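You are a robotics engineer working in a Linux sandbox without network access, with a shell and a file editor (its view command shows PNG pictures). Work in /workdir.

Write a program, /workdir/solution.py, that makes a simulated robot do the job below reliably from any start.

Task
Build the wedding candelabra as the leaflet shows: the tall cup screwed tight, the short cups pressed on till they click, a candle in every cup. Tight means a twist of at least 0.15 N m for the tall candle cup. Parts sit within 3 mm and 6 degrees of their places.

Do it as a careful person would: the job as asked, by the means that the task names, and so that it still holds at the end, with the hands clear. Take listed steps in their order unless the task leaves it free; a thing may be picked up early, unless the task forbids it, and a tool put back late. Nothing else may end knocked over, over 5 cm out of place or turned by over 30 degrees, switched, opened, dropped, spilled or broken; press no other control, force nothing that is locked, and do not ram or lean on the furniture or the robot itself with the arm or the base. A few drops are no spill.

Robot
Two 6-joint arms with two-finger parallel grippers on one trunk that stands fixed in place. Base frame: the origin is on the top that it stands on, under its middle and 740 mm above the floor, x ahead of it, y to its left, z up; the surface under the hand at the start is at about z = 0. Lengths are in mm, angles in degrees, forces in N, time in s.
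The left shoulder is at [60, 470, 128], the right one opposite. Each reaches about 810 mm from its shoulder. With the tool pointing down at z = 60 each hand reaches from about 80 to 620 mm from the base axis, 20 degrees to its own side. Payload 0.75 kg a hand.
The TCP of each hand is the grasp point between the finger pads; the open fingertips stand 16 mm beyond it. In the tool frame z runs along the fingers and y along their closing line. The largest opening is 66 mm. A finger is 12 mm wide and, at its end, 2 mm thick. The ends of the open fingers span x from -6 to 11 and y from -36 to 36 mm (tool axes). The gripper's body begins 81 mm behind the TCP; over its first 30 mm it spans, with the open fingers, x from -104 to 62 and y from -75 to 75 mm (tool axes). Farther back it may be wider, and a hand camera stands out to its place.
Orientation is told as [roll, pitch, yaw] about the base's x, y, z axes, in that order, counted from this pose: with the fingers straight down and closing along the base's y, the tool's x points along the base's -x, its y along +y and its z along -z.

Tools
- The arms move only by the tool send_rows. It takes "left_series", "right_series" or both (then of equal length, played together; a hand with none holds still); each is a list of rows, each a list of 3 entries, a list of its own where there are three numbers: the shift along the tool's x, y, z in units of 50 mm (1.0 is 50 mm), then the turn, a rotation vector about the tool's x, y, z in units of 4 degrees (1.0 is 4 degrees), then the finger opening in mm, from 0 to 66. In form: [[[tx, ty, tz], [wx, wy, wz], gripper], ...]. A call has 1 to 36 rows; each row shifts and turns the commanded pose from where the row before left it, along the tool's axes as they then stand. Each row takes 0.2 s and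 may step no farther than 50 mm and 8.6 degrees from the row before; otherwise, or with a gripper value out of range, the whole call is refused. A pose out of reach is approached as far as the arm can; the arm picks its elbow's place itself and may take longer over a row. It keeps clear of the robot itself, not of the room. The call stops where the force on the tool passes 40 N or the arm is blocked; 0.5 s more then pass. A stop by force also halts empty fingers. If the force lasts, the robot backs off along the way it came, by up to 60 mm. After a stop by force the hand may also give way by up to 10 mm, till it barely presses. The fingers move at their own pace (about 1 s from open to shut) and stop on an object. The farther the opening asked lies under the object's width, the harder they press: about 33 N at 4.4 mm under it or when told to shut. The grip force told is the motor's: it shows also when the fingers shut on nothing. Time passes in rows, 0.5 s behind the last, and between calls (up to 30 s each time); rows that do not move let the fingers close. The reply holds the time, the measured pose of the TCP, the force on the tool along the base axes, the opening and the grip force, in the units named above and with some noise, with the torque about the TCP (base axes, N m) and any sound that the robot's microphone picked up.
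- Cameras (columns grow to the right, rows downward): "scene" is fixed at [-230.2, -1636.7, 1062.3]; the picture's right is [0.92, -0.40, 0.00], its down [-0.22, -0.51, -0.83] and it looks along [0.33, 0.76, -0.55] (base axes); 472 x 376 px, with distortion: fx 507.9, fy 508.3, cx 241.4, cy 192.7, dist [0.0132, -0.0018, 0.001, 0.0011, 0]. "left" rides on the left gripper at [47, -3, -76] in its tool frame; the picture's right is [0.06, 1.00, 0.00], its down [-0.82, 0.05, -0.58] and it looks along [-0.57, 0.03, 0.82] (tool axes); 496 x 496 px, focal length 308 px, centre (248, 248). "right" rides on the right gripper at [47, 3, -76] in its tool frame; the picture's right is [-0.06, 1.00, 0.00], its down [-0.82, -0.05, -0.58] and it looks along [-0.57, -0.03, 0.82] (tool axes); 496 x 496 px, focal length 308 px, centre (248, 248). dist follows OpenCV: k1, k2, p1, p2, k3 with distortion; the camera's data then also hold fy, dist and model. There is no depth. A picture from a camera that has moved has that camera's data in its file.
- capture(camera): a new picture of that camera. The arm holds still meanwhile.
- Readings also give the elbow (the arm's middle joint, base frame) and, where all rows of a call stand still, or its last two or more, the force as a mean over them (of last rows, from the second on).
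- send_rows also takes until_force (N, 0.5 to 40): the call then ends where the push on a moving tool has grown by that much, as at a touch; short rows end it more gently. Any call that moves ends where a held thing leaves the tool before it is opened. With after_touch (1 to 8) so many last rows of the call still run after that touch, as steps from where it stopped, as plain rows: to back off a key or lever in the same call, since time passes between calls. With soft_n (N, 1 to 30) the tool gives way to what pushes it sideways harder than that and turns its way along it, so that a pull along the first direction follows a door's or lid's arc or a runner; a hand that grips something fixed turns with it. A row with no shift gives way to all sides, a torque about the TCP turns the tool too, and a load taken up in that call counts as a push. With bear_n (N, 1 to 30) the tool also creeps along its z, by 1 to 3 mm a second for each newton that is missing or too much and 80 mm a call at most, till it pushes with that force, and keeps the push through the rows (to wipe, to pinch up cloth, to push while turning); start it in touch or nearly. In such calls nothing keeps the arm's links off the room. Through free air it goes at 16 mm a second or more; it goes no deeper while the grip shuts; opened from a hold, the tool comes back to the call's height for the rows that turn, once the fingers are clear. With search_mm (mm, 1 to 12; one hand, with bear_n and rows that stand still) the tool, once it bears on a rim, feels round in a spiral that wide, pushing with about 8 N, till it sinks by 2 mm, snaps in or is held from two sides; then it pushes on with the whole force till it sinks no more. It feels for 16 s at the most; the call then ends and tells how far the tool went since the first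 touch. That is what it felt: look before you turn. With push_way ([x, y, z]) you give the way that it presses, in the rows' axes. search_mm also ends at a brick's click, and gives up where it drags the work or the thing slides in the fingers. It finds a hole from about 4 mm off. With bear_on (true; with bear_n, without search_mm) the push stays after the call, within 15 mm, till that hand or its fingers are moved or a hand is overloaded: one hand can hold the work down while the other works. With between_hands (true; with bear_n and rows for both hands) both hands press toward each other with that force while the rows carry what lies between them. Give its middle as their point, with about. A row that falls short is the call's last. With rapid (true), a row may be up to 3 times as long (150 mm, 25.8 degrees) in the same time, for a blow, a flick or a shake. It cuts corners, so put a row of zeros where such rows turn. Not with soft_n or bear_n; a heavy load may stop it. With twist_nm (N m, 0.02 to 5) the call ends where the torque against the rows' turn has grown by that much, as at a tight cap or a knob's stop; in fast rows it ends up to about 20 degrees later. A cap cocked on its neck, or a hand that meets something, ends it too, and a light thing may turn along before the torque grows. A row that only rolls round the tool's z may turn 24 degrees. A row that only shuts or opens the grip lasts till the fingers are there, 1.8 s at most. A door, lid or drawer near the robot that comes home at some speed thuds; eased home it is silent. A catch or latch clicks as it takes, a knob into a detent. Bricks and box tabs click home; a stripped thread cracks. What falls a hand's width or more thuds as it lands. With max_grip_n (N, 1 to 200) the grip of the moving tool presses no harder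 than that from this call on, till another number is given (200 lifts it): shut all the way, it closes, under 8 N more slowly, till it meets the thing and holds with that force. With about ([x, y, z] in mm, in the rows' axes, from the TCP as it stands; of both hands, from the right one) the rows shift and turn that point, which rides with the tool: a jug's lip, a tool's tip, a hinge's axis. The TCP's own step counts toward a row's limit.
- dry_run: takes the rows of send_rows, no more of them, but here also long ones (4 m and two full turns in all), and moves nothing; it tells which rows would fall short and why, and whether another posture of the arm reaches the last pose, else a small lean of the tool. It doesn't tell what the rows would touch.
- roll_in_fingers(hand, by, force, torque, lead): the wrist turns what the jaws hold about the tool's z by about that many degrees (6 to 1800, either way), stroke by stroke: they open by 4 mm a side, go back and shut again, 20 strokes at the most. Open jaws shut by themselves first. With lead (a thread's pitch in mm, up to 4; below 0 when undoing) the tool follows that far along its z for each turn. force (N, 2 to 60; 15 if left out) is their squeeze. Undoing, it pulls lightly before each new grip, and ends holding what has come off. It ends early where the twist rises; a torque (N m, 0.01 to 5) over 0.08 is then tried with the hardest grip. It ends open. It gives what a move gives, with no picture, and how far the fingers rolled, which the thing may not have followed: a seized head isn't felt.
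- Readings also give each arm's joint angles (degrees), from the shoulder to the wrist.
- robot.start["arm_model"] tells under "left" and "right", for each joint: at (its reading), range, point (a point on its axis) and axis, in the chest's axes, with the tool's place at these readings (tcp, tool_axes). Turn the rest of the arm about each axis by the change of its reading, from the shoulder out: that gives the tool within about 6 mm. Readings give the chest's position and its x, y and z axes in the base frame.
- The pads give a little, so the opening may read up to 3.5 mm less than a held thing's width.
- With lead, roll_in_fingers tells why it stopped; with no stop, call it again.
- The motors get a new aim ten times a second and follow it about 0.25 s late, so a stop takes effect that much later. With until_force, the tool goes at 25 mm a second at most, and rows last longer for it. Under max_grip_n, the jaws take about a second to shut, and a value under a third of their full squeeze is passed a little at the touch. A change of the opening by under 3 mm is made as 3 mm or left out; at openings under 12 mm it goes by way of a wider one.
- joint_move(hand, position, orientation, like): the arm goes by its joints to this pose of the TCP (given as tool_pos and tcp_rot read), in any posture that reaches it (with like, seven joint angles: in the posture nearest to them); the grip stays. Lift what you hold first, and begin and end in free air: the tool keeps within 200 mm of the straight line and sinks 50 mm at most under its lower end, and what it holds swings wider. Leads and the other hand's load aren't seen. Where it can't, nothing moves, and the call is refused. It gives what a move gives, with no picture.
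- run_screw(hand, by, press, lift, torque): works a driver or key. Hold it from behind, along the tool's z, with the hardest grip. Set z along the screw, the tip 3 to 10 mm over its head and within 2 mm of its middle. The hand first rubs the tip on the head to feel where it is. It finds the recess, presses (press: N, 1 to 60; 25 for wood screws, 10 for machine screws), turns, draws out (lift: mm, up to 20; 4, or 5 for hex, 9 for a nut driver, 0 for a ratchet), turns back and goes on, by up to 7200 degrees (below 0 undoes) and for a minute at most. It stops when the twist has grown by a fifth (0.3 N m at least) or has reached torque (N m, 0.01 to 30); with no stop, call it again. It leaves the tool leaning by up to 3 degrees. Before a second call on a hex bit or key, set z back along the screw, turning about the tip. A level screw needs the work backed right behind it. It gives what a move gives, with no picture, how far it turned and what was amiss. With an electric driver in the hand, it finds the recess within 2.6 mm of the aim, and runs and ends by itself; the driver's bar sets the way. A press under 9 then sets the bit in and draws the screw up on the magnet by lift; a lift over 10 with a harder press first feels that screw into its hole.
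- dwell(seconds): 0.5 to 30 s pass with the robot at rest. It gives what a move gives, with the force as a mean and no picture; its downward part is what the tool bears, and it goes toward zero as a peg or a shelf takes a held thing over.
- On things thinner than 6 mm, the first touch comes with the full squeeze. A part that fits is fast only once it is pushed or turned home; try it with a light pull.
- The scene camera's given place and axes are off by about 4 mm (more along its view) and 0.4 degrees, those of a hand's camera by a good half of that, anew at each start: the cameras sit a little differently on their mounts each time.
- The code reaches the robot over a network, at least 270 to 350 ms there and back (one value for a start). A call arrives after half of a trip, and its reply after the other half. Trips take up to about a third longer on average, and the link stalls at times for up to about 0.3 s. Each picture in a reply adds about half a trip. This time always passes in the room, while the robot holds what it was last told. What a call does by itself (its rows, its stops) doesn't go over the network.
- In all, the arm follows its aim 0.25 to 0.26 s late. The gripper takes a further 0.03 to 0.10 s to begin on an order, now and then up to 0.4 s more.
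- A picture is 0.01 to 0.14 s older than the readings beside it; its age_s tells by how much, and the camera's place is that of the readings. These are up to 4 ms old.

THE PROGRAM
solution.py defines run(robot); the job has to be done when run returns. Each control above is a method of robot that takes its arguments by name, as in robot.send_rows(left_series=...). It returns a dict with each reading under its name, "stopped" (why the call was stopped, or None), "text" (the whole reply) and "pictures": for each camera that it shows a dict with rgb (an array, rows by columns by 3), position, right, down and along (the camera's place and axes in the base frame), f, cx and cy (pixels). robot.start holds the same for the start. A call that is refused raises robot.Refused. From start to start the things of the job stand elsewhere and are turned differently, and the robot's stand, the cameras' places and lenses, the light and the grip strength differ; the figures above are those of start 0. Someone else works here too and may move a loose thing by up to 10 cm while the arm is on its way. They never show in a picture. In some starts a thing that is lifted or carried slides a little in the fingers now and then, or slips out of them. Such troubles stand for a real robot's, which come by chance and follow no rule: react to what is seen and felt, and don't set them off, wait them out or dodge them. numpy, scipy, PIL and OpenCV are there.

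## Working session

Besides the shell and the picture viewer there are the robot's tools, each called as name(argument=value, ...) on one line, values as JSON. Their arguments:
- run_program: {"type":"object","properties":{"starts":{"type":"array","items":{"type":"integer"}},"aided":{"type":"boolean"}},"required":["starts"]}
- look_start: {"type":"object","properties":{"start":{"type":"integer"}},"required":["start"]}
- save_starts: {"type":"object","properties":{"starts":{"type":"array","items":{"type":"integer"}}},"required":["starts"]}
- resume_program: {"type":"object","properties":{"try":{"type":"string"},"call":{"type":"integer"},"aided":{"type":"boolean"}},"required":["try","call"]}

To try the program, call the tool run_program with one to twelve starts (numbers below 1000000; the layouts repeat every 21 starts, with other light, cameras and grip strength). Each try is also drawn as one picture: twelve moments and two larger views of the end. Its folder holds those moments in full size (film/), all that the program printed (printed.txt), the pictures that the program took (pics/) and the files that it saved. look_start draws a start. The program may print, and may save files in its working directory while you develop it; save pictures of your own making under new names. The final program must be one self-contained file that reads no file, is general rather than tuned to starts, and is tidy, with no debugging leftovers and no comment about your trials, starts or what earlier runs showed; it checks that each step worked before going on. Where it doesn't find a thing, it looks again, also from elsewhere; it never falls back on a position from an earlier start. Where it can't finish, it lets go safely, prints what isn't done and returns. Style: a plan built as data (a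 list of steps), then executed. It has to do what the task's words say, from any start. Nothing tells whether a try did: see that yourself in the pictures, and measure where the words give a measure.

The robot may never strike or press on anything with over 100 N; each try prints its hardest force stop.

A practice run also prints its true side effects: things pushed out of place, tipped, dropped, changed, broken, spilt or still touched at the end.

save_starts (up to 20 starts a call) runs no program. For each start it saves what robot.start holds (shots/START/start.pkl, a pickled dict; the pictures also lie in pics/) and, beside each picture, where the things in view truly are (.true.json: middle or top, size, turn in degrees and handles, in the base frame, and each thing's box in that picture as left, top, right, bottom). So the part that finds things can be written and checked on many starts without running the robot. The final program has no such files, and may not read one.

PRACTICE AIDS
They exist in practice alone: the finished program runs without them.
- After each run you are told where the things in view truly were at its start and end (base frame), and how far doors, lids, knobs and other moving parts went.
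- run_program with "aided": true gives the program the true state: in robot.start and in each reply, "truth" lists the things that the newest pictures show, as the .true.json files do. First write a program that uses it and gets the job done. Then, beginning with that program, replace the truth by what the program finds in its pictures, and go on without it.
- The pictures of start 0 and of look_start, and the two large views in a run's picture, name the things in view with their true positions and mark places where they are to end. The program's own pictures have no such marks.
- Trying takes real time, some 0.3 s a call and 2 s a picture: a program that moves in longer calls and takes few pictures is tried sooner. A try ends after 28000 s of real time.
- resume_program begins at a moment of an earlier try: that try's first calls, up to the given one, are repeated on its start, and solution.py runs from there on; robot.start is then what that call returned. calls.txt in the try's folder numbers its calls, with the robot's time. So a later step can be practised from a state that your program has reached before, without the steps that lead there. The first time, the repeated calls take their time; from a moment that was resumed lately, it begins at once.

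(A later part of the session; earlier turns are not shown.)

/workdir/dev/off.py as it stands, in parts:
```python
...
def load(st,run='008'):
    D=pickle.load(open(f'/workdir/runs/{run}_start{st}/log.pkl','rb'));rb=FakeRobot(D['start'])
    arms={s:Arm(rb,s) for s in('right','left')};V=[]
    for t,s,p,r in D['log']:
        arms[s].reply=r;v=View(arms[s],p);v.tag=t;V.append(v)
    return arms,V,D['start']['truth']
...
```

```bash
cd /workdir && ls runs/012_start0 runs/012_start1 | tr '\n' ' '; echo; cut -c1-230 runs/012_start0/log.txt | head -150
```

```text
runs/012_start0: calls.txt film film.png fit001.jpg fit002.jpg fit003.jpg fit004.jpg fit005.jpg fit006.jpg fit007.jpg fit008.jpg fit009.jpg fit010.jpg fit011.jpg fit012.jpg fit013.jpg log.txt pics printed.txt raw.pkl solution.py state_0.pkl state_1.pkl state_survey.pkl  runs/012_start1: calls.txt film film.png fit001.jpg log.txt pics printed.txt raw.pkl solution.py state_survey.pkl 
survey [1, 1, 1, 1, 4, 4, 5] cpu 27 clock 140.6
== state survey at call 94
STEP rose ring [-13.3 403.5  32.9  13.0  15.0   0.0] [ 17.1 312.7  54.9 -17.3  15.0   0.0] 4.358140052796304
#95 l n33 at [356.3 522.9 279.4] miss [ 0.9  0.6 -0.6] F [ 5.7 -0.4  2.9] S0.4 gap 66.0  
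#96 r n13 at [ 453.8 -564.0   75.9] miss [ 1.3 -1.0  1.0] F [1.3 0.5 2.6] S2.4 gap 66.0  
#97 r n1 at [ 452.4 -564.2   73.8] miss [ 0.0 -1.6 -1.2] F [ 0.7 -0.1  1.7] S1.6 gap 40.0  
#98 look ('rose ring', [455.0, -515.0, 19.0], -90.0, 0) ('bra column', [386.0, -714.0, 28.0], -175.0, 0) ('crosspiece', [266.0, -525.0, 18.0], -42.0, 0)
   fit1 rose ring q0.40 d [-1.0 -1.5  0.0  0.0 -0.0 -1.2] at [ 448.6 -516.2   -0.0] lean 0.0 yaw -1.5
#99 r n1 at [ 450.5 -565.0   67.8] miss [ 0.0 -0.8  0.9] F [1.2 0.6 2.1] S2.0 gap 40.0  
#100 r n1 at [ 450.3 -564.8   61.0] miss [-0.3 -0.6  0.8] F [ 1.7 -0.1  2.5] S2.4 gap 40.0  
#101 r n1 at [ 449.6 -564.7   53.9] miss [-0.9 -0.7  0.6] F [1.0 0.1 2.5] S2.3 gap 40.0  
#102 r n1 at [ 450.4 -565.3   48.1] miss [-0.1 -1.1  1.6] F [1.6 0.1 1.6] S1.6 gap 40.0  
#103 r n1 at [ 450.6 -565.7   39.7] miss [ 0.3 -1.4  0.0] F [1.2 0.1 3.5] S3.4 gap 40.0  
#104 r n1 at [ 450.3 -565.6   32.7] miss [-0.1 -1.4 -0.2] F [ 1.1 -1.1  2.4] S2.3 gap 40.0  
#105 r n1 at [ 451.4 -564.0   32.5] miss [ 0.6  0.4 -0.4] F [ 1.4 -0.9  0.6] S0.9 gap 40.0  
#106 r n1 at [ 451.1 -563.5   32.5] miss [ 0.2  0.9 -0.4] F [-0.4  0.0 -0.4] S-0.1 gap 30.2 {'max_grip_n': 25} 
#107 r n11 at [ 448.0 -515.3   36.4] miss [-0.3  0.9 -3.9] F [-0.5 -0.4 -4.4] S-4.1 gap 30.2  
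#108 r n20 at [ 383.3 -331.0  153.2] miss [-0.6 -0.7 -1.8] F [ 6.1 -1.1 -0.3] S-1.1 gap 30.2  
#109 look ('rose ring', [389.0, -330.0, 172.0], -89.0, 0) ('ble plinth', [360.0, -330.0, 58.0], -90.0, 0) ('candle cup', [483.0, -268.0, 20.0], -6.0, 0)
   fit2 rose ring q0.40 d [ 0.3 -0.4  1.5 -0.8 -0.7  0.2] at [ 383.4 -330.7  152.6] lean 0.7 yaw -90.4
#110 r n3 at [ 356.1 -329.9  133.2] miss [ 0.0 -0.0 -4.9] F [ 2.7 -1.1  1.7] S0.9 gap 30.2  
#111 look ('ble plinth', [360.0, -330.0, 58.0], -90.0, 0) ('rose ring', [361.0, -329.0, 153.0], -89.0, 1) ('candle cup', [483.0, -268.0, 20.0], -6.0, 0)
   fit3 rose ring q0.35 d [ 0.4  0.0 -0.1 -0.3 -2.1 -0.2] at [ 356.4 -329.6  133.0] lean 2.3 yaw -89.9
   fit4 plinth q0.00 d [ 0.0  0.0  0.0  0.0  0.0 -0.0] at [ 355.6 -330.0    0.0] lean 0.0 yaw -0.2
   fit5 post q0.00 d [ 0.0  0.0  0.0  0.0  0.0 -0.0] at [ 355.6 -330.0    0.0] lean 0.0 yaw -0.2
insert [ 355.6 -330.0   22.0]
#112 r n1 at [ 354.3 -329.8  131.5] miss [-1.1  0.7 -1.9] F [-4.8 -0.0 -3.2] S-2.3 gap 30.2  
#113 r n1 at [ 355.6 -328.3  129.8] miss [0.6 1.5 0.5] F [0.9 0.4 2.0] S1.4 gap 30.2  
#114 r n1 at [ 355.0 -329.5  125.0] miss [-0.4  0.6 -0.2] F [1.2 0.7 2.3] S1.7 gap 30.2  
#115 r n1 at [ 355.6 -329.4  120.8] miss [ 0.3  0.5 -0.2] F [ 1.0 -0.2  1.9] S1.4 gap 30.2  
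#116 r n1 at [ 356.1 -331.0  120.5] miss [ 0.1 -1.1 -0.5] F [ 1.5 -0.6  0.1] S-0.3 gap 30.2  
#117 r n1 at [ 356.4 -330.0  120.5] miss [ 0.8 -0.4 -0.5] F [1.8 0.7 0.5] S-0.2 gap 30.2  
#118 r n1 at [ 355.3 -330.3  120.3] miss [-0.4 -0.2 -0.7] F [-0.6 -0.3 -2.1] S-1.6 gap 30.2  
#119 r n1 at [ 355.4 -330.4  118.1] miss [-0.4 -0.3 -2.9] F [-2.1 -0.1 -0.8] S-0.6 gap 30.2  
#120 r n1 at [ 355.5 -329.9  116.9] miss [-0.1  0.2 -4.1] F [-1.0 -0.3 -0.6] S-0.9 gap 30.2  
#121 r n1 at [ 355.5 -330.0  113.7] miss [-0.1  0.1 -7.3] F [-3.0 -0.7 -1.3] S-0.9 gap 30.2  
#122 r n1 at [ 356.4 -329.8  108.2] miss [ 0.9 -0.1 -0.5] F [ 5.4 -0.3 -0.1] S-0.8 gap 30.2  
#123 r n1 at [ 355.2 -330.0  102.8] miss [-0.4  0.2 -0.9] F [ 1.4 -0.0  2.3] S1.8 gap 30.2  
#124 r n1 at [ 355.6 -329.5   98.9] miss [0.2 0.4 0.2] F [ 0.7 -0.9  1.9] S1.4 gap 30.2  
#125 r n1 at [ 356.0 -329.4   94.2] miss [0.6 0.4 0.4] F [-0.2  0.7  1.9] S1.4 gap 30.2  
#126 r n1 at [ 354.4 -329.7   89.0] miss [-1.0  0.7  0.2] F [-0.2  0.3  1.9] S1.4 gap 30.2  
#127 r n1 at [ 355.3 -329.6   83.7] miss [-0.1  0.4 -0.1] F [0.2 0.2 2.1] S1.7 gap 30.2  
#128 r n1 at [ 355.8 -329.5   79.9] miss [0.4 0.4 1.1] F [1.1 0.4 2.0] S1.6 gap 30.2  
#129 r n1 at [ 355.8 -329.5   74.1] miss [0.4 0.4 0.3] F [1.6 0.2 2.1] S1.8 gap 30.2  
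#130 r n1 at [ 355.6 -329.9   68.9] miss [0.0 0.1 0.0] F [ 0.9 -0.7  2.4] S1.9 gap 30.2  
#131 r n1 at [ 355.8 -329.4   63.5] miss [ 0.4  0.5 -0.4] F [0.5 0.1 1.9] S1.4 gap 30.2  
#132 r n1 at [ 355.3 -329.8   58.7] miss [-0.2  0.3 -0.2] F [ 1.4 -1.1  1.9] S1.5 gap 30.2  
#133 r n1 at [ 355.1 -329.9   54.3] miss [-0.5  0.3  0.4] F [ 0.3 -0.2  2.4] S2.0 gap 30.2  
#134 r n1 at [ 356.2 -329.7   49.0] miss [0.7 0.1 0.1] F [0.6 0.7 1.6] S1.2 gap 30.2  
#135 r n1 at [ 355.5 -330.2   43.4] miss [-0.1 -0.2 -0.6] F [0.9 0.9 2.8] S2.6 gap 30.2  
#136 r n1 at [ 355.2 -330.5   39.3] miss [-0.6 -0.3  0.3] F [ 1.0 -0.8  2.2] S1.9 gap 30.2  
#137 r n1 at [ 355.5 -330.4   34.2] miss [-0.2 -0.3  0.2] F [ 0.5 -0.4  1.7] S1.3 gap 30.2  
#138 r n1 at [ 355.0 -330.7   32.6] miss [-0.8 -0.5 -1.4] F [-1.2 -0.7  0.6] S0.1 gap 30.2  
#139 r n1 at [ 354.3 -331.0   29.9] miss [-1.6 -0.4 -4.1] F [-2.5  0.2  0.2] S0.0 gap 30.2  
#140 r n1 at [ 353.8 -331.2   27.8] miss [-2.1 -0.5 -6.2] F [-3.1  0.1  0.6] S0.1 gap 30.2  
#141 r n1 at [ 354.2 -330.8   27.5] miss [-1.6 -0.2 -6.5] F [-0.3  0.0  2.9] S3.2 gap 30.2  
#142 r n1 at [ 354.4 -330.5   26.1] miss [-1.3 -0.0 -7.9] F [-2.2 -0.4  4.4] S4.1 gap 30.2  
#143 r n1 at [ 356.3 -329.7   25.0] miss [0.8 0.0 0.9] F [ 4.5 -1.6  3.0] S3.5 gap 30.2  
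#144 r n1 at [ 355.9 -330.2   23.5] miss [ 0.2 -0.3  1.4] F [-3.3 -1.6  6.7] S5.8 gap 30.2  
#145 r n1 at [ 356.1 -330.2   22.9] miss [ 0.4 -0.3  2.8] F [-3.7 -0.7  7.8] S7.2 gap 30.2  
height 0.9203851203821074
#146 r n1 at [ 356.0 -330.1   22.8] miss [ 0.3 -0.2  2.7] F [-0.5 -1.6 -0.7] S-0.2 gap 30.2  
#147 r n1 at [ 356.0 -329.7   22.8] miss [0.4 0.1 2.7] F [ 1.7 -0.5 -0.1] S0.2 gap 33.3  
#148 r n9 at [ 358.5 -375.2   97.9] miss [-0.1  2.4 -1.0] F [ 0.1  0.3 -4.1] S-3.7 gap 33.3  
#149 look ('ble plinth', [360.0, -328.0, 58.0], -90.0, 0) ('rose ring', [362.0, -328.0, 43.0], -89.0, 0) ('drip dish', [326.0, -215.0, 7.0], -122.0, 0)
   fit6 rose ring q0.44 d [-1.0  0.5  2.7  0.7  0.0 -0.3] at [ 356.1 -329.0   24.7] lean 0.7 yaw -90.5
== state 0 at call 149
STEP column [-37.3 405.3  36.9  -2.7  15.0   0.0] [ 25.3 330.4  70.9  -5.5  15.0  -0.0] 3.0108010116094146
#150 r n27 at [ 381.3 -716.3   93.3] miss [-0.5 -1.3  1.6] F [ 0.9 -0.4  3.6] S3.4 gap 33.3  
#151 r n1 at [ 381.6 -716.4   93.0] miss [-0.2 -1.2  1.2] F [0.8 0.3 3.0] S2.8 gap 45.2  
#152 look ('bra column', [386.0, -714.0, 28.0], -175.0, 0) ('crosspiece', [266.0, -525.0, 18.0], -42.0, 0) ('candle cup', [72.0, -632.0, 30.0], 158.0, 0)
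   fit7 column q0.50 d [-1.0 -0.0  0.0  0.0 -0.0 -0.0] at [ 378.9 -713.4   -0.0] lean 0.0 yaw -0.0
#153 r n1 at [ 380.7 -716.6   84.7] miss [-0.0 -1.3  1.0] F [1.0 1.0 2.4] S2.3 gap 45.2  
#154 r n1 at [ 380.5 -714.0   83.7] miss [-1.7  0.7 -0.0] F [-2.2 -0.2 -1.1] S-1.2 gap 45.2  
#155 r n1 at [ 381.1 -714.5   84.3] miss [-0.9  0.7  0.6] F [ 0.3 -0.8 -0.7] S-1.0 gap 45.2  
#156 r n1 at [ 382.1 -716.7   78.3] miss [ 1.2 -0.5  2.4] F [2.0 0.5 2.3] S2.2 gap 45.2  
#157 r n1 at [ 381.6 -716.7   68.8] miss [ 0.8 -0.9  0.7] F [1.3 0.1 1.8] S1.6 gap 45.2  
#158 r n1 at [ 380.2 -717.2   61.3] miss [-0.0 -2.1  1.0] F [0.9 0.5 3.4] S3.2 gap 45.2  
#159 r n1 at [ 379.3 -716.8   53.0] miss [-1.0 -2.3  0.5] F [1.0 0.7 2.0] S1.9 gap 45.2  
#160 r n1 at [ 379.0 -716.8   45.4] miss [-1.3 -2.5  0.7] F [ 1.4 -0.8  2.6] S2.5 gap 45.2  
#161 r n1 at [ 379.5 -717.8   36.1] miss [-0.2 -3.0 -0.8] F [0.8 0.2 2.7] S2.5 gap 45.2  
#162 r n1 at [ 380.9 -715.9   35.8] miss [-0.2 -0.6 -1.1] F [-1.2  0.3 -1.0] S-1.1 gap 45.2  
#163 r n1 at [ 381.4 -715.4   35.8] miss [-0.1  0.1 -1.1] F [-2.1 -0.4  0.2] S-0.1 gap 31.7 {'max_grip_n': 40} 
#164 r n11 at [ 378.8 -709.8   35.8] miss [-2.2  2.7 -5.3] F [ 0.2  1.0 -5.7] S-5.3 gap 31.7  
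#165 r n29 at [ 381.0 -320.4  154.5] miss [-0.8  0.6 -0.5] F [-0.8 -0.5 -4.3] S-3.8 gap 31.7  
#166 look ('bra column', [387.0, -319.0, 183.0], -116.0, 0) ('rose ring', [362.0, -328.0, 43.0], -89.0, 0) ('ble plinth', [360.0, -328.0, 58.0], -90.0, 0)
   fit8 column q0.62 d [ 0.5  0.1 -1.6  0.4 -0.1 -0.1] at [ 380.4 -320.4  156.2] lean 0.4 yaw 19.6
#167 r n3 at [ 354.7 -330.4  135.0] miss [-0.1  0.1 -5.4] F [ 2.0 -0.3  1.2] S0.6 gap 31.7  
#168 look ('ble plinth', [360.0, -328.0, 58.0], -90.0, 0) ('bra column', [361.0, -329.0, 161.0], -115.0, 1) ('rose ring', [362.0, -328.0, 43.0], -89.0, 0)
   fit9 column q0.66 d [-0.1  0.1  0.1 -0.3 -0.1  0.1] at [ 354.5 -329.9  134.8] lean 0.7 yaw 19.7
   fit10 plinth q0.40 d [ 0.6  2.1 -0.0  0.0  0.0  0.1] at [ 356.2 -327.9   -0.0] lean 0.0 yaw -0.1
   fit11 post q0.92 d [ 0.1 -0.0 -0.2 -0.0 -0.0  0.0] at [ 356.3 -327.9   -0.2] lean 0.0 yaw -0.1
insert [ 356.3 -327.9   33.8]
#169 r n1 at [ 355.0 -327.0  134.4] miss [-0.7  1.4 -1.0] F [ 1.1 -0.5  2.6] S2.0 gap 31.7  
#170 r n1 at [ 355.6 -326.6  130.1] miss [-0.1  1.5 -0.5] F [-0.3  0.3  2.2] S1.8 gap 31.7  
#171 r n1 at [ 354.7 -326.6  125.4] miss [-0.8  2.0 -0.3] F [1.2 0.5 1.2] S0.7 gap 31.7  
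#172 r n1 at [ 355.2 -326.4  121.3] miss [-0.3  1.9  0.5] F [0.5 0.1 1.4] S0.9 gap 31.7  
#173 r n1 at [ 355.6 -327.5  120.9] miss [-0.4  0.7  0.1] F [ 0.3  0.3 -1.2] S-1.3 gap 31.7  
#174 r n1 at [ 357.0 -328.6  121.1] miss [ 0.2 -0.9  0.3] F [1.8 0.3 0.8] S0.1 gap 31.7  
#175 r n1 at [ 356.3 -327.0  121.2] miss [0.4 0.8 0.4] F [ 1.8  0.6 -0.5] S-0.6 gap 31.7  
#176 r n1 at [ 357.0 -327.9  121.2] miss [ 0.6 -0.3  0.4] F [ 1.1 -0.5 -1.3] S-1.4 gap 31.7  
#177 r n1 at [ 356.9 -328.0  121.1] miss [ 0.5 -0.3  0.3] F [ 2.5  0.4 -0.6] S-0.4 gap 31.7  
#178 r n1 at [ 356.7 -328.1  121.0] miss [ 0.3 -0.3  0.2] F [ 1.4  0.1 -1.2] S-1.0 gap 31.7  
#179 r n1 at [ 356.0 -328.5  118.9] miss [-0.6 -0.3 -1.9] F [-2.7 -0.0 -2.7] S-2.1 gap 31.7  
#180 r n1 at [ 356.2 -328.6  117.7] miss [-0.4 -0.6 -3.1] F [-1.6  0.0  0.0] S-0.2 gap 31.7  
#181 r n1 at [ 356.2 -328.4  114.9] miss [-0.4 -0.3 -5.9] F [-1.6 -0.5 -1.5] S-1.1 gap 31.7  
#182 r n1 at [ 356.2 -328.4  113.6] miss [-0.3 -0.3 -7.2] F [-0.6  0.4 -0.1] S-0.4 gap 31.7  
#183 r n1 at [ 355.7 -329.1  108.8] miss [-1.1 -0.7 -1.9] F [5.3 1.0 0.3] S-0.5 gap 31.7  
#184 r n1 at [ 356.4 -329.1  108.1] miss [-0.5 -1.1  0.3] F [ 0.1 -0.5  2.0] S1.6 gap 31.7  
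#185 r n1 at [ 355.4 -328.7  107.9] miss [-1.2 -0.2  0.1] F [-0.6 -0.5 -1.9] S-1.6 gap 31.7  
#186 r n1 at [ 355.4 -328.2  108.1] miss [-0.9  0.2  0.3] F [-0.3  0.7 -2.0] S-2.5 gap 31.7  
#187 r n1 at [ 355.6 -328.1  108.3] miss [-0.7  0.2  0.5] F [-1.5  0.6 -1.6] S-1.9 gap 31.7  
#188 r n1 at [ 357.7 -327.5  108.7] miss [ 1.4 -0.2  0.9] F [ 1.0  0.4 -0.1] S-0.6 gap 31.7  
#189 r n1 at [ 357.0 -327.8  108.6] miss [ 0.7 -0.2  0.8] F [ 3.9  0.3 -1.7] S-1.5 gap 31.7  
#190 r n1 at [ 356.3 -328.4  108.4] miss [-0.3 -0.4  0.6] F [ 1.4  0.9 -1.4] S-1.1 gap 31.7  
#191 r n1 at [ 356.3 -328.7  108.1] miss [-0.4 -0.7  0.3] F [-1.8  1.1 -0.2] S-0.1 gap 31.7  
#192 r n1 at [ 357.0 -329.8  106.5] miss [-0.3 -2.0 -1.4] F [-1.7 -0.3  0.6] S0.3 gap 31.7  
#193 r n1 at [ 356.5 -329.4  103.9] miss [-0.6 -1.4 -3.9] F [-1.2 -0.7  0.4] S0.4 gap 31.7  
#194 r n1 at [ 356.3 -328.7  102.0] miss [-0.4 -0.7 -5.8] F [-2.8  0.2  1.9] S1.8 gap 31.7  
#195 r n1 at [ 356.1 -328.7  100.3] miss [-0.6 -0.5 -7.5] F [-2.3  1.4  3.5] S3.4 gap 31.7  
#196 r n1 at [ 355.9 -328.6   95.0] miss [-0.7 -0.4 -0.3] F [5.4 0.6 0.2] S-0.3 gap 31.7  
#197 r n1 at [ 356.0 -328.9   90.9] miss [-0.7 -0.7  0.6] F [-0.7  1.4  3.1] S2.6 gap 31.7  
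#198 r n1 at [ 355.8 -328.9   86.8] miss [-1.0 -0.6  1.5] F [-2.5  0.1  3.1] S2.4 gap 31.5  
#199 r n1 at [ 356.9 -327.8   83.9] miss [ 0.6 -0.2  3.6] F [-2.6  1.0  9.3] S8.6 gap 30.9  
height 50.13919200668078
#200 r n1 at [ 356.9 -327.7   83.6] miss [ 0.6 -0.1  3.3] F [-1.6  0.5 -3.0] S-2.3 gap 30.7  
#201 r n1 at [ 357.1 -328.1   83.7] miss [ 0.6 -0.5  3.3] F [ 1.0 -0.1 -0.3] S-0.4 gap 41.9  
#202 r n11 at [ 361.7 -328.5  173.2] miss [ 0.2 -1.6  0.2] F [ 0.3  0.1 -3.8] S-3.5 gap 41.9  
#203 look ('rose ring', [362.0, -328.0, 43.0], -89.0, 0) ('ble plinth', [360.0, -328.0, 58.0], -90.0, 0) ('bra column', [360.0, -328.0, 62.0], -127.0, 0)
   fit12 column q0.68 d [-0.5  0.1  5.2 -0.1 -2.4  0.0] at [ 355.9 -328.0   39.0] lean 2.4 yaw 19.9
== state 1 at call 203
STEP crosspiece [-14.8 211.1  16.6  18.0  10.0  -0.0] [ 25.8 331.8 106.6  19.1  10.0  -0.0] 5.833705898205247
#204 r n15 at [ 262.5 -524.5   74.8] miss [-1.3 -1.1  1.2] F [3.6 0.5 0.4] S0.7 gap 41.9  
#205 r n1 at [ 262.4 -524.5   74.7] miss [-1.4 -1.1  1.1] F [4.2 0.5 0.9] S1.5 gap 41.9  
#206 look ('crosspiece', [266.0, -525.0, 18.0], -42.0, 0) ('drip dish', [187.0, -331.0, 7.0], 112.0, 0) ('candle cup', [72.0, -632.0, 30.0], 158.0, 0)
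   fit13 crosspiece q0.00 d [ 0.0  0.0 -0.0 -0.0 -0.0 -0.0] at [ 260.7 -524.0    0.0] lean 0.0 yaw 48.2
Traceback (most recent call last):
  File "solution.py", line 1397, in run
    take(b,m);V=vantages(b,a,m.place,step.entry)
    ~~~~^^^^^
  File "solution.py", line 1192, in take
    sight_loose(bench, thing, arm.look())
    ~~~~~~~~~~~^^^^^^^^^^^^^^^^^^^^^^^^^^
  File "solution.py", line 1183, in sight_loose
    raise Trouble(f"the {shape.name} is not where it was")
<run_path>.Trouble: the crosspiece is not where it was
```

View /workdir/runs/012_start0/film.png

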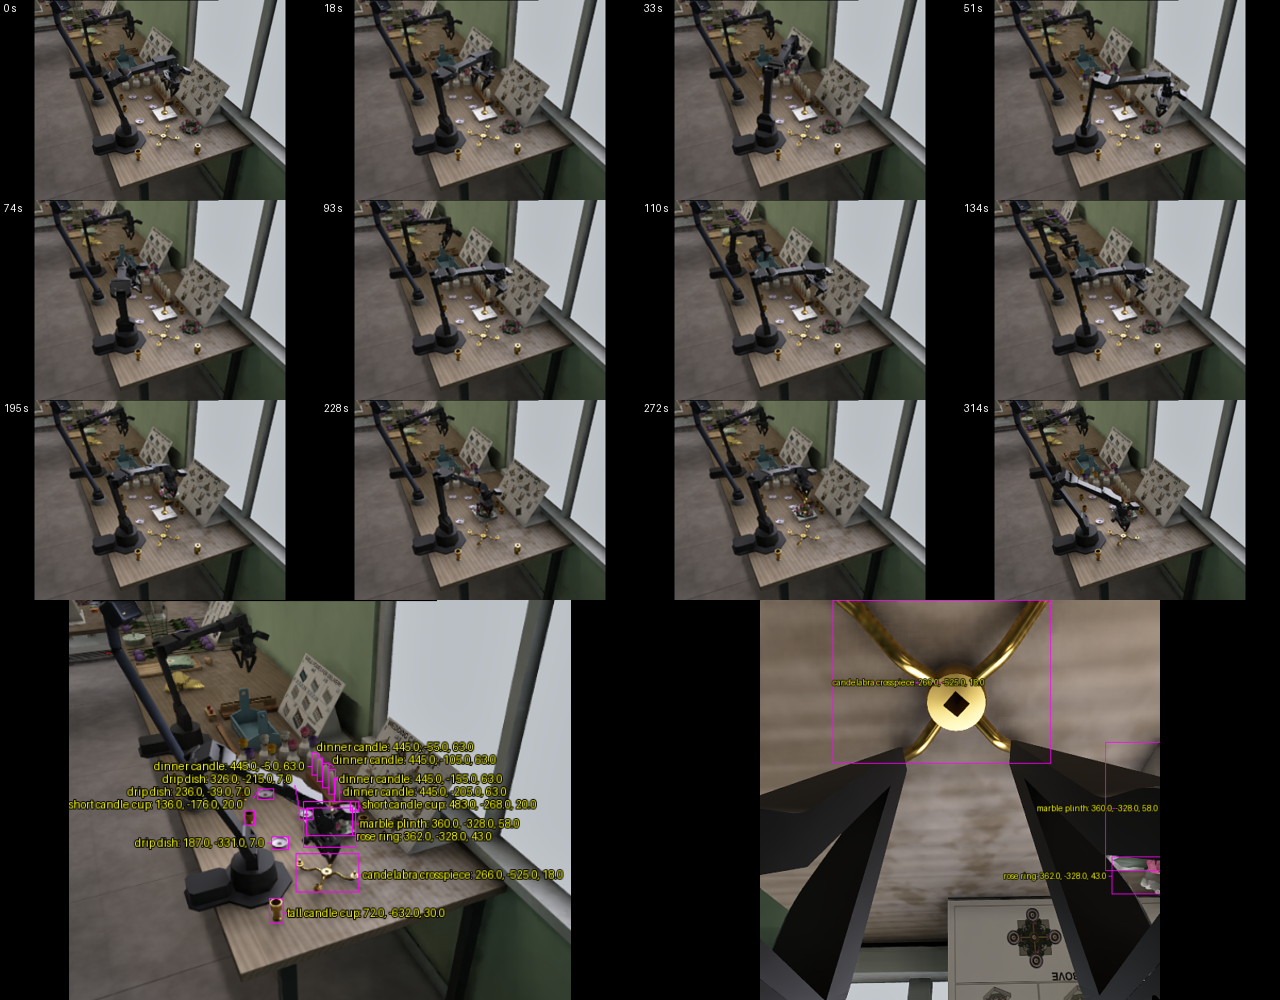

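```bash
cd /workdir && cat mont.py; ls runs/012_start0/film; ls runs/012_start0/pics | grep png | tail -12 | tr '\n' ' '; python3 -c "
import cv2,numpy as np
ims=[cv2.imread(f'runs/012_start0/fit{i:03d}.jpg')[:,:400] for i in (1,2,3,6,7,11,12,13)]
cv2.imwrite('view/m.jpg',np.vstack([np.hstack(ims[:4]),np.hstack(ims[4:])]))"
```

```text
import pickle,sys,numpy as np,cv2
def mont(ims,cols,name,scale=1):
    h=max(i.shape[0] for i in ims);w=max(i.shape[1] for i in ims)
    rows=(len(ims)+cols-1)//cols
    M=np.zeros((rows*h,cols*w,3),np.uint8)
    for k,i in enumerate(ims):
        M[k//cols*h:k//cols*h+i.shape[0],k%cols*w:k%cols*w+i.shape[1]]=i
    if scale!=1: M=cv2.resize(M,None,fx=scale,fy=scale,interpolation=cv2.INTER_CUBIC)
    cv2.imwrite(name,M[:,:,::-1])
if __name__=='__main__':
    for cam in ['scene','right']:
      for part in range(2):
        ims=[]
        for s in range(part*10,part*10+10):
            d=pickle.load(open(f'shots/{s}/start.pkl','rb'))
            im=d['pictures'][cam]['rgb'].copy()
            cv2.putText(im,str(s),(5,20),0,0.7,(255,255,0),2)
            ims.append(im)
        mont(ims,4,f'view/{cam}{part}.png')
00_0s.png
01_18s.png
02_33s.png
03_51s.png
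04_74s.png
05_93s.png
06_110s.png
07_134s.png
08_195s.png
09_228s.png
10_272s.png
11_314s.png
111_left.png 113_left.png 115_left.png 120_right.png 133_right.png 135_right.png 176_right.png 180_right.png 195_right.png 197_right.png 235_right.png 238_right.png 
```

View /workdir/view/m.jpg

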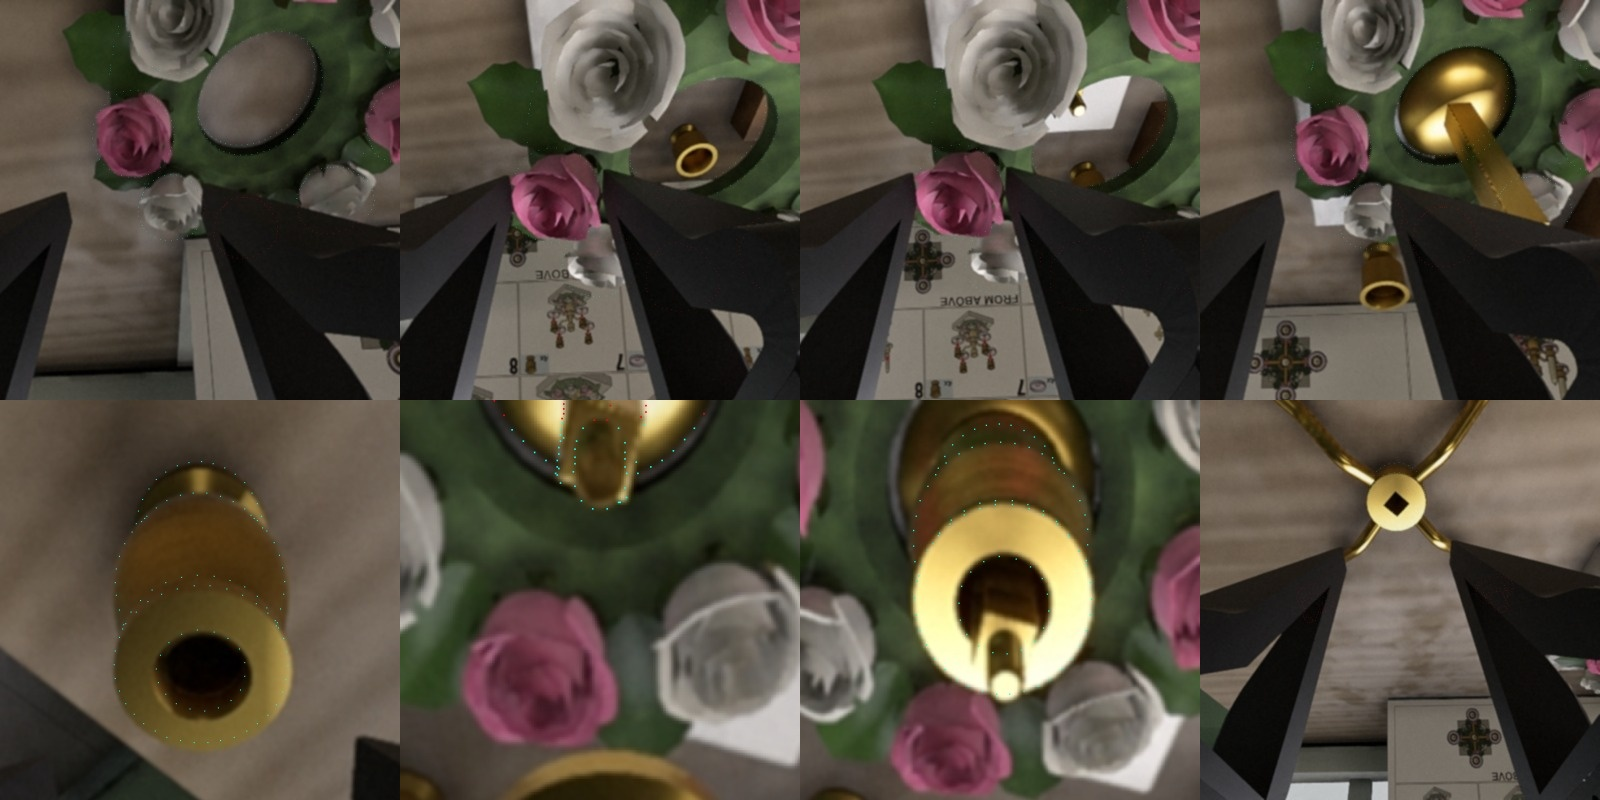

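```bash
cd /workdir && cut -c1-230 runs/012_start1/log.txt | head -12; cat dev/off.py; cat dev/prof.py | head -50; grep -i -E "plinth|cross|cup|ring|column" -o -h runs/012_start0/printed.txt | head -3; python3 - <<'E'
import json,glob
d=json.load(open(sorted(glob.glob('/workdir/shots/0/pics/*scene*.true.json'))[0]))
for t in (d if isinstance(d,list) else d.get('things',d))[:18]: print({k:v for k,v in t.items() if k not in('box',)})
E
```

```text
survey [1, 1, 1, 1, 4, 4, 5] cpu 27 clock 192.7
== state survey at call 117
STEP rose ring [ 27.5 414.5  32.9  17.4  15.0   0.0] [ 53.9 473.6  54.9  -4.9  15.0   0.0] 4.313680526652908
#118 l n25 at [355.6 521.4 279.4] miss [ 0.0 -0.7 -0.6] F [ 2.4 -1.4 -2.6] S-3.4 gap 66.0  
#119 r n21 at [ 425.5 -278.6   73.2] miss [-2.0  1.2 -1.7] F [0.9 0.0 2.6] S2.5 gap 66.0  
#120 r n1 at [ 425.2 -278.4   72.9] miss [-2.2  1.5 -2.0] F [-0.1 -0.2  1.6] S1.4 gap 40.0  
#121 look ('rose ring', [449.0, -411.0, 19.0], -93.0, 0) ('candle cup', [488.0, -128.0, 30.0], 10.0, 0) ('ble plinth', [368.0, -121.0, 58.0], -86.0, 0)
   fit1 rose ring q0.04 d [ 1.4 -0.9 -0.0 -0.0  0.0 -0.6] at [ 460.7 -316.2   -0.0] lean 0.0 yaw -0.8
Traceback (most recent call last):
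  File "solution.py", line 1397, in run
    take(b,m);V=vantages(b,a,m.place,step.entry)
    ~~~~^^^^^
# offline helpers
import pickle,sys,time,glob,json
sys.path.insert(0,'/workdir')
exec('\n'.join(open(f).read() for f in sorted(glob.glob('/workdir/src/*.py'))))
from mont import mont
np.set_printoptions(suppress=True,precision=2,linewidth=200)
class FakeRobot:
    def joint_move(s,**k): return dict(s.start,text="")
    def __init__(s,start): s.start=start
def load(st,run='008'):
    D=pickle.load(open(f'/workdir/runs/{run}_start{st}/log.pkl','rb'));rb=FakeRobot(D['start'])
    arms={s:Arm(rb,s) for s in('right','left')};V=[]
    for t,s,p,r in D['log']:
        arms[s].reply=r;v=View(arms[s],p);v.tag=t;V.append(v)
    return arms,V,D['start']['truth']
def draw(view,items,scale=2,box=None):
    im=cv2.resize(view.image,None,fx=scale,fy=scale,interpolation=cv2.INTER_CUBIC)
    for shape,pose in items:
        P,_=shape.edges(apply(inv(pose),view.camera[:3,3]));u=view.project(apply(pose,P));ok=view.shows(u)
        for (x,y),o in zip((u+.5)*scale-.5,ok):
            if 0<=x<im.shape[1]-1 and 0<=y<im.shape[0]-1: im[int(y+.5),int(x+.5)]=(0,255,255) if o else (255,0,0)
    if box is not None:
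        c,h=box;x,y=np.int32(np.clip(c,h,496-h)*scale);h=int(h*scale);im=im[y-h:y+h,x-h:x+h]
    return im
exec(open('/workdir/dev/det0.py').read().rsplit('\nif __'+'name__',1)[0])
def refine(shape,items,wins=(2,1.5,1,.8,.7),free=(2,2,0,0,0,0),sig=1.):
    # items: [(pose,[views],spread)]
    c0=shape.solids[0][0].corners.copy();c=c0.copy();n=len(c);items=[list(i) for i in items]
    for w in wins:
        shape.solids=[(Lathe(*c),MIDDLE)];L=shape.solids[0][0];H=np.eye(2*n)/sig**2*20;g=H@(c0-c).ravel();res=[]
        for it in items:
            it[0],q=fit(shape,it[0],it[1],it[2]);Js=[];rs=[];ws=[]
            if q<.4: continue
            for v in it[1]:
                e=edges_of(v,shape,it[0],5)
                if not e: continue
                o,m=e.nearest(0,w);P=e.points;rz=np.c_[norm(P[:,:2]),P[:,2]]
                t=np.clip(((rz[:,None]-c)*L.steps).sum(2)/(L.steps**2).sum(1),0,1);d=norm(rz[:,None]-c-t[...,None]*L.steps);k=d.argmin(1);t=t[np.arange(len(k)),k]
                W=np.zeros((len(k),n));W[np.arange(len(k)),k]=1-t;W[np.arange(len(k)),(k+1)%n]+=t
                f=lambda dP:((v.pixels(apply(e.to_camera,P+.01*dP))-e.pixels)*e.normals).sum(1)/.01
                dr=f(P*[1,1,0]/rz[:,:1].clip(.01));dz=f(np.array([0,0,1.]))
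                Js.append(np.c_[np.stack([W*dr[:,None],W*dz[:,None]],2).reshape(len(k),-1),np.transpose([e.moved(twist(s))/.01 for s in .01*np.eye(6)])]);rs.append(o);ws.append(m/(1+(o/w)**2))
            J=np.vstack(Js);r=np.hstack(rs);ww=np.hstack(ws);A=J.T@(J*ww[:,None]);b=J.T@(ww*r);A[2*n:,2*n:]+=np.diag(np.maximum(it[2],1e-3)**-2.)
            K=A[:2*n,2*n:]@inv(A[2*n:,2*n:]);H+=A[:2*n,:2*n]-K@A[2*n:,:2*n];g+=b[:2*n]-K@b[2*n:];res.append(r[ww>.15])
        c=c+np.linalg.solve(H,g).reshape(-1,2);c[c0[:,0]==0,0]=0;c[:,1]=np.maximum(c[:,1],0)
    print(shape.name,len(res),'med %.2f'%np.median(abs(np.hstack(res))),[tuple(x) for x in c.round(1).tolist()],flush=True)
if __name__=='__main__':
    data=[loadcal(st) for st in(1,3,11,16,18)]
    for name in sys.argv[1:]:
        sh=ARM_END if name=='end' else NAMES[name];items=[]
        for arms,V,th,pl,D,A in data:
            T=[t.pose for t in truths(th,A) if t.shape is sh]
            if name=='end': T=[t.pose@shift(*p) for t in truths(th,A) if t.shape is CROSSPIECE for p in ARM_ENDS]
            for p in T:
                vs=sorted([v for v in V if v.shows(v.project(apply(p,np.r_[circle(15,0,4),circle(15,sh.height,4)]))).all() and norm(v.camera[:3,3]-p[:3,3])<470],key=lambda v:norm(v.camera[:3,3]-p[:3,3]))
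                if vs: items.append((p,vs[:12],(1.5,1.5,0,0,0,0)))
        refine(sh,items)
{'name': 'marble plinth', 'centre': [360.0, -330.0, 58.0], 'size': [130.0, 130.0, 116.0], 'yaw': -90.0, 'tilt': 0, 'foot_top_z': [0.0, 117.0]}
{'name': 'rose ring', 'centre': [455.0, -515.0, 19.0], 'size': [140.0, 140.0, 39.0], 'yaw': -90.0, 'tilt': 0, 'foot_top_z': [0.0, 39.0]}
{'name': 'candelabra column', 'centre': [386.0, -714.0, 28.0], 'size': [33.0, 31.0, 56.0], 'yaw': -175.0, 'tilt': 0, 'foot_top_z': [0.0, 56.0]}
{'name': 'candelabra crosspiece', 'centre': [266.0, -525.0, 18.0], 'size': [194.0, 194.0, 39.0], 'yaw': -42.0, 'tilt': 0, 'foot_top_z': [-1.0, 38.0]}
{'name': 'drip dish', 'centre': [326.0, -215.0, 7.0], 'size': [54.0, 54.0, 13.0], 'yaw': -122.0, 'tilt': 0, 'foot_top_z': [0.0, 13.0]}
{'name': 'drip dish', 'centre': [236.0, -39.0, 7.0], 'size': [54.0, 54.0, 13.0], 'yaw': 98.0, 'tilt': 0, 'foot_top_z': [0.0, 13.0]}
{'name': 'drip dish', 'centre': [335.0, -96.0, 7.0], 'size': [54.0, 54.0, 13.0], 'yaw': -129.0, 'tilt': 0, 'foot_top_z': [0.0, 13.0]}
{'name': 'drip dish', 'centre': [187.0, -331.0, 7.0], 'size': [54.0, 54.0, 13.0], 'yaw': 112.0, 'tilt': 0, 'foot_top_z': [0.0, 13.0]}
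{'name': 'dinner candle', 'centre': [445.0, -205.0, 63.0], 'size': [21.0, 21.0, 110.0], 'yaw': -90.0, 'tilt': 0, 'foot_top_z': [8.0, 118.0]}
{'name': 'dinner candle', 'centre': [445.0, -155.0, 63.0], 'size': [21.0, 21.0, 110.0], 'yaw': -90.0, 'tilt': 0, 'foot_top_z': [8.0, 118.0]}
{'name': 'dinner candle', 'centre': [445.0, -105.0, 63.0], 'size': [21.0, 21.0, 110.0], 'yaw': -90.0, 'tilt': 0, 'foot_top_z': [8.0, 118.0]}
{'name': 'dinner candle', 'centre': [445.0, -55.0, 63.0], 'size': [21.0, 21.0, 110.0], 'yaw': -90.0, 'tilt': 0, 'foot_top_z': [8.0, 118.0]}
{'name': 'dinner candle', 'centre': [445.0, -5.0, 63.0], 'size': [21.0, 21.0, 110.0], 'yaw': -90.0, 'tilt': 0, 'foot_top_z': [8.0, 118.0]}
{'name': 'tall candle cup', 'centre': [72.0, -632.0, 30.0], 'size': [31.0, 29.0, 60.0], 'yaw': 158.0, 'tilt': 0, 'foot_top_z': [0.0, 60.0]}
{'name': 'short candle cup', 'centre': [136.0, -176.0, 20.0], 'size': [31.0, 29.0, 39.0], 'yaw': -161.0, 'tilt': 0, 'foot_top_z': [0.0, 39.0]}
{'name': 'short candle cup', 'centre': [483.0, -268.0, 20.0], 'size': [31.0, 29.0, 39.0], 'yaw': -6.0, 'tilt': 0, 'foot_top_z': [0.0, 39.0]}
```

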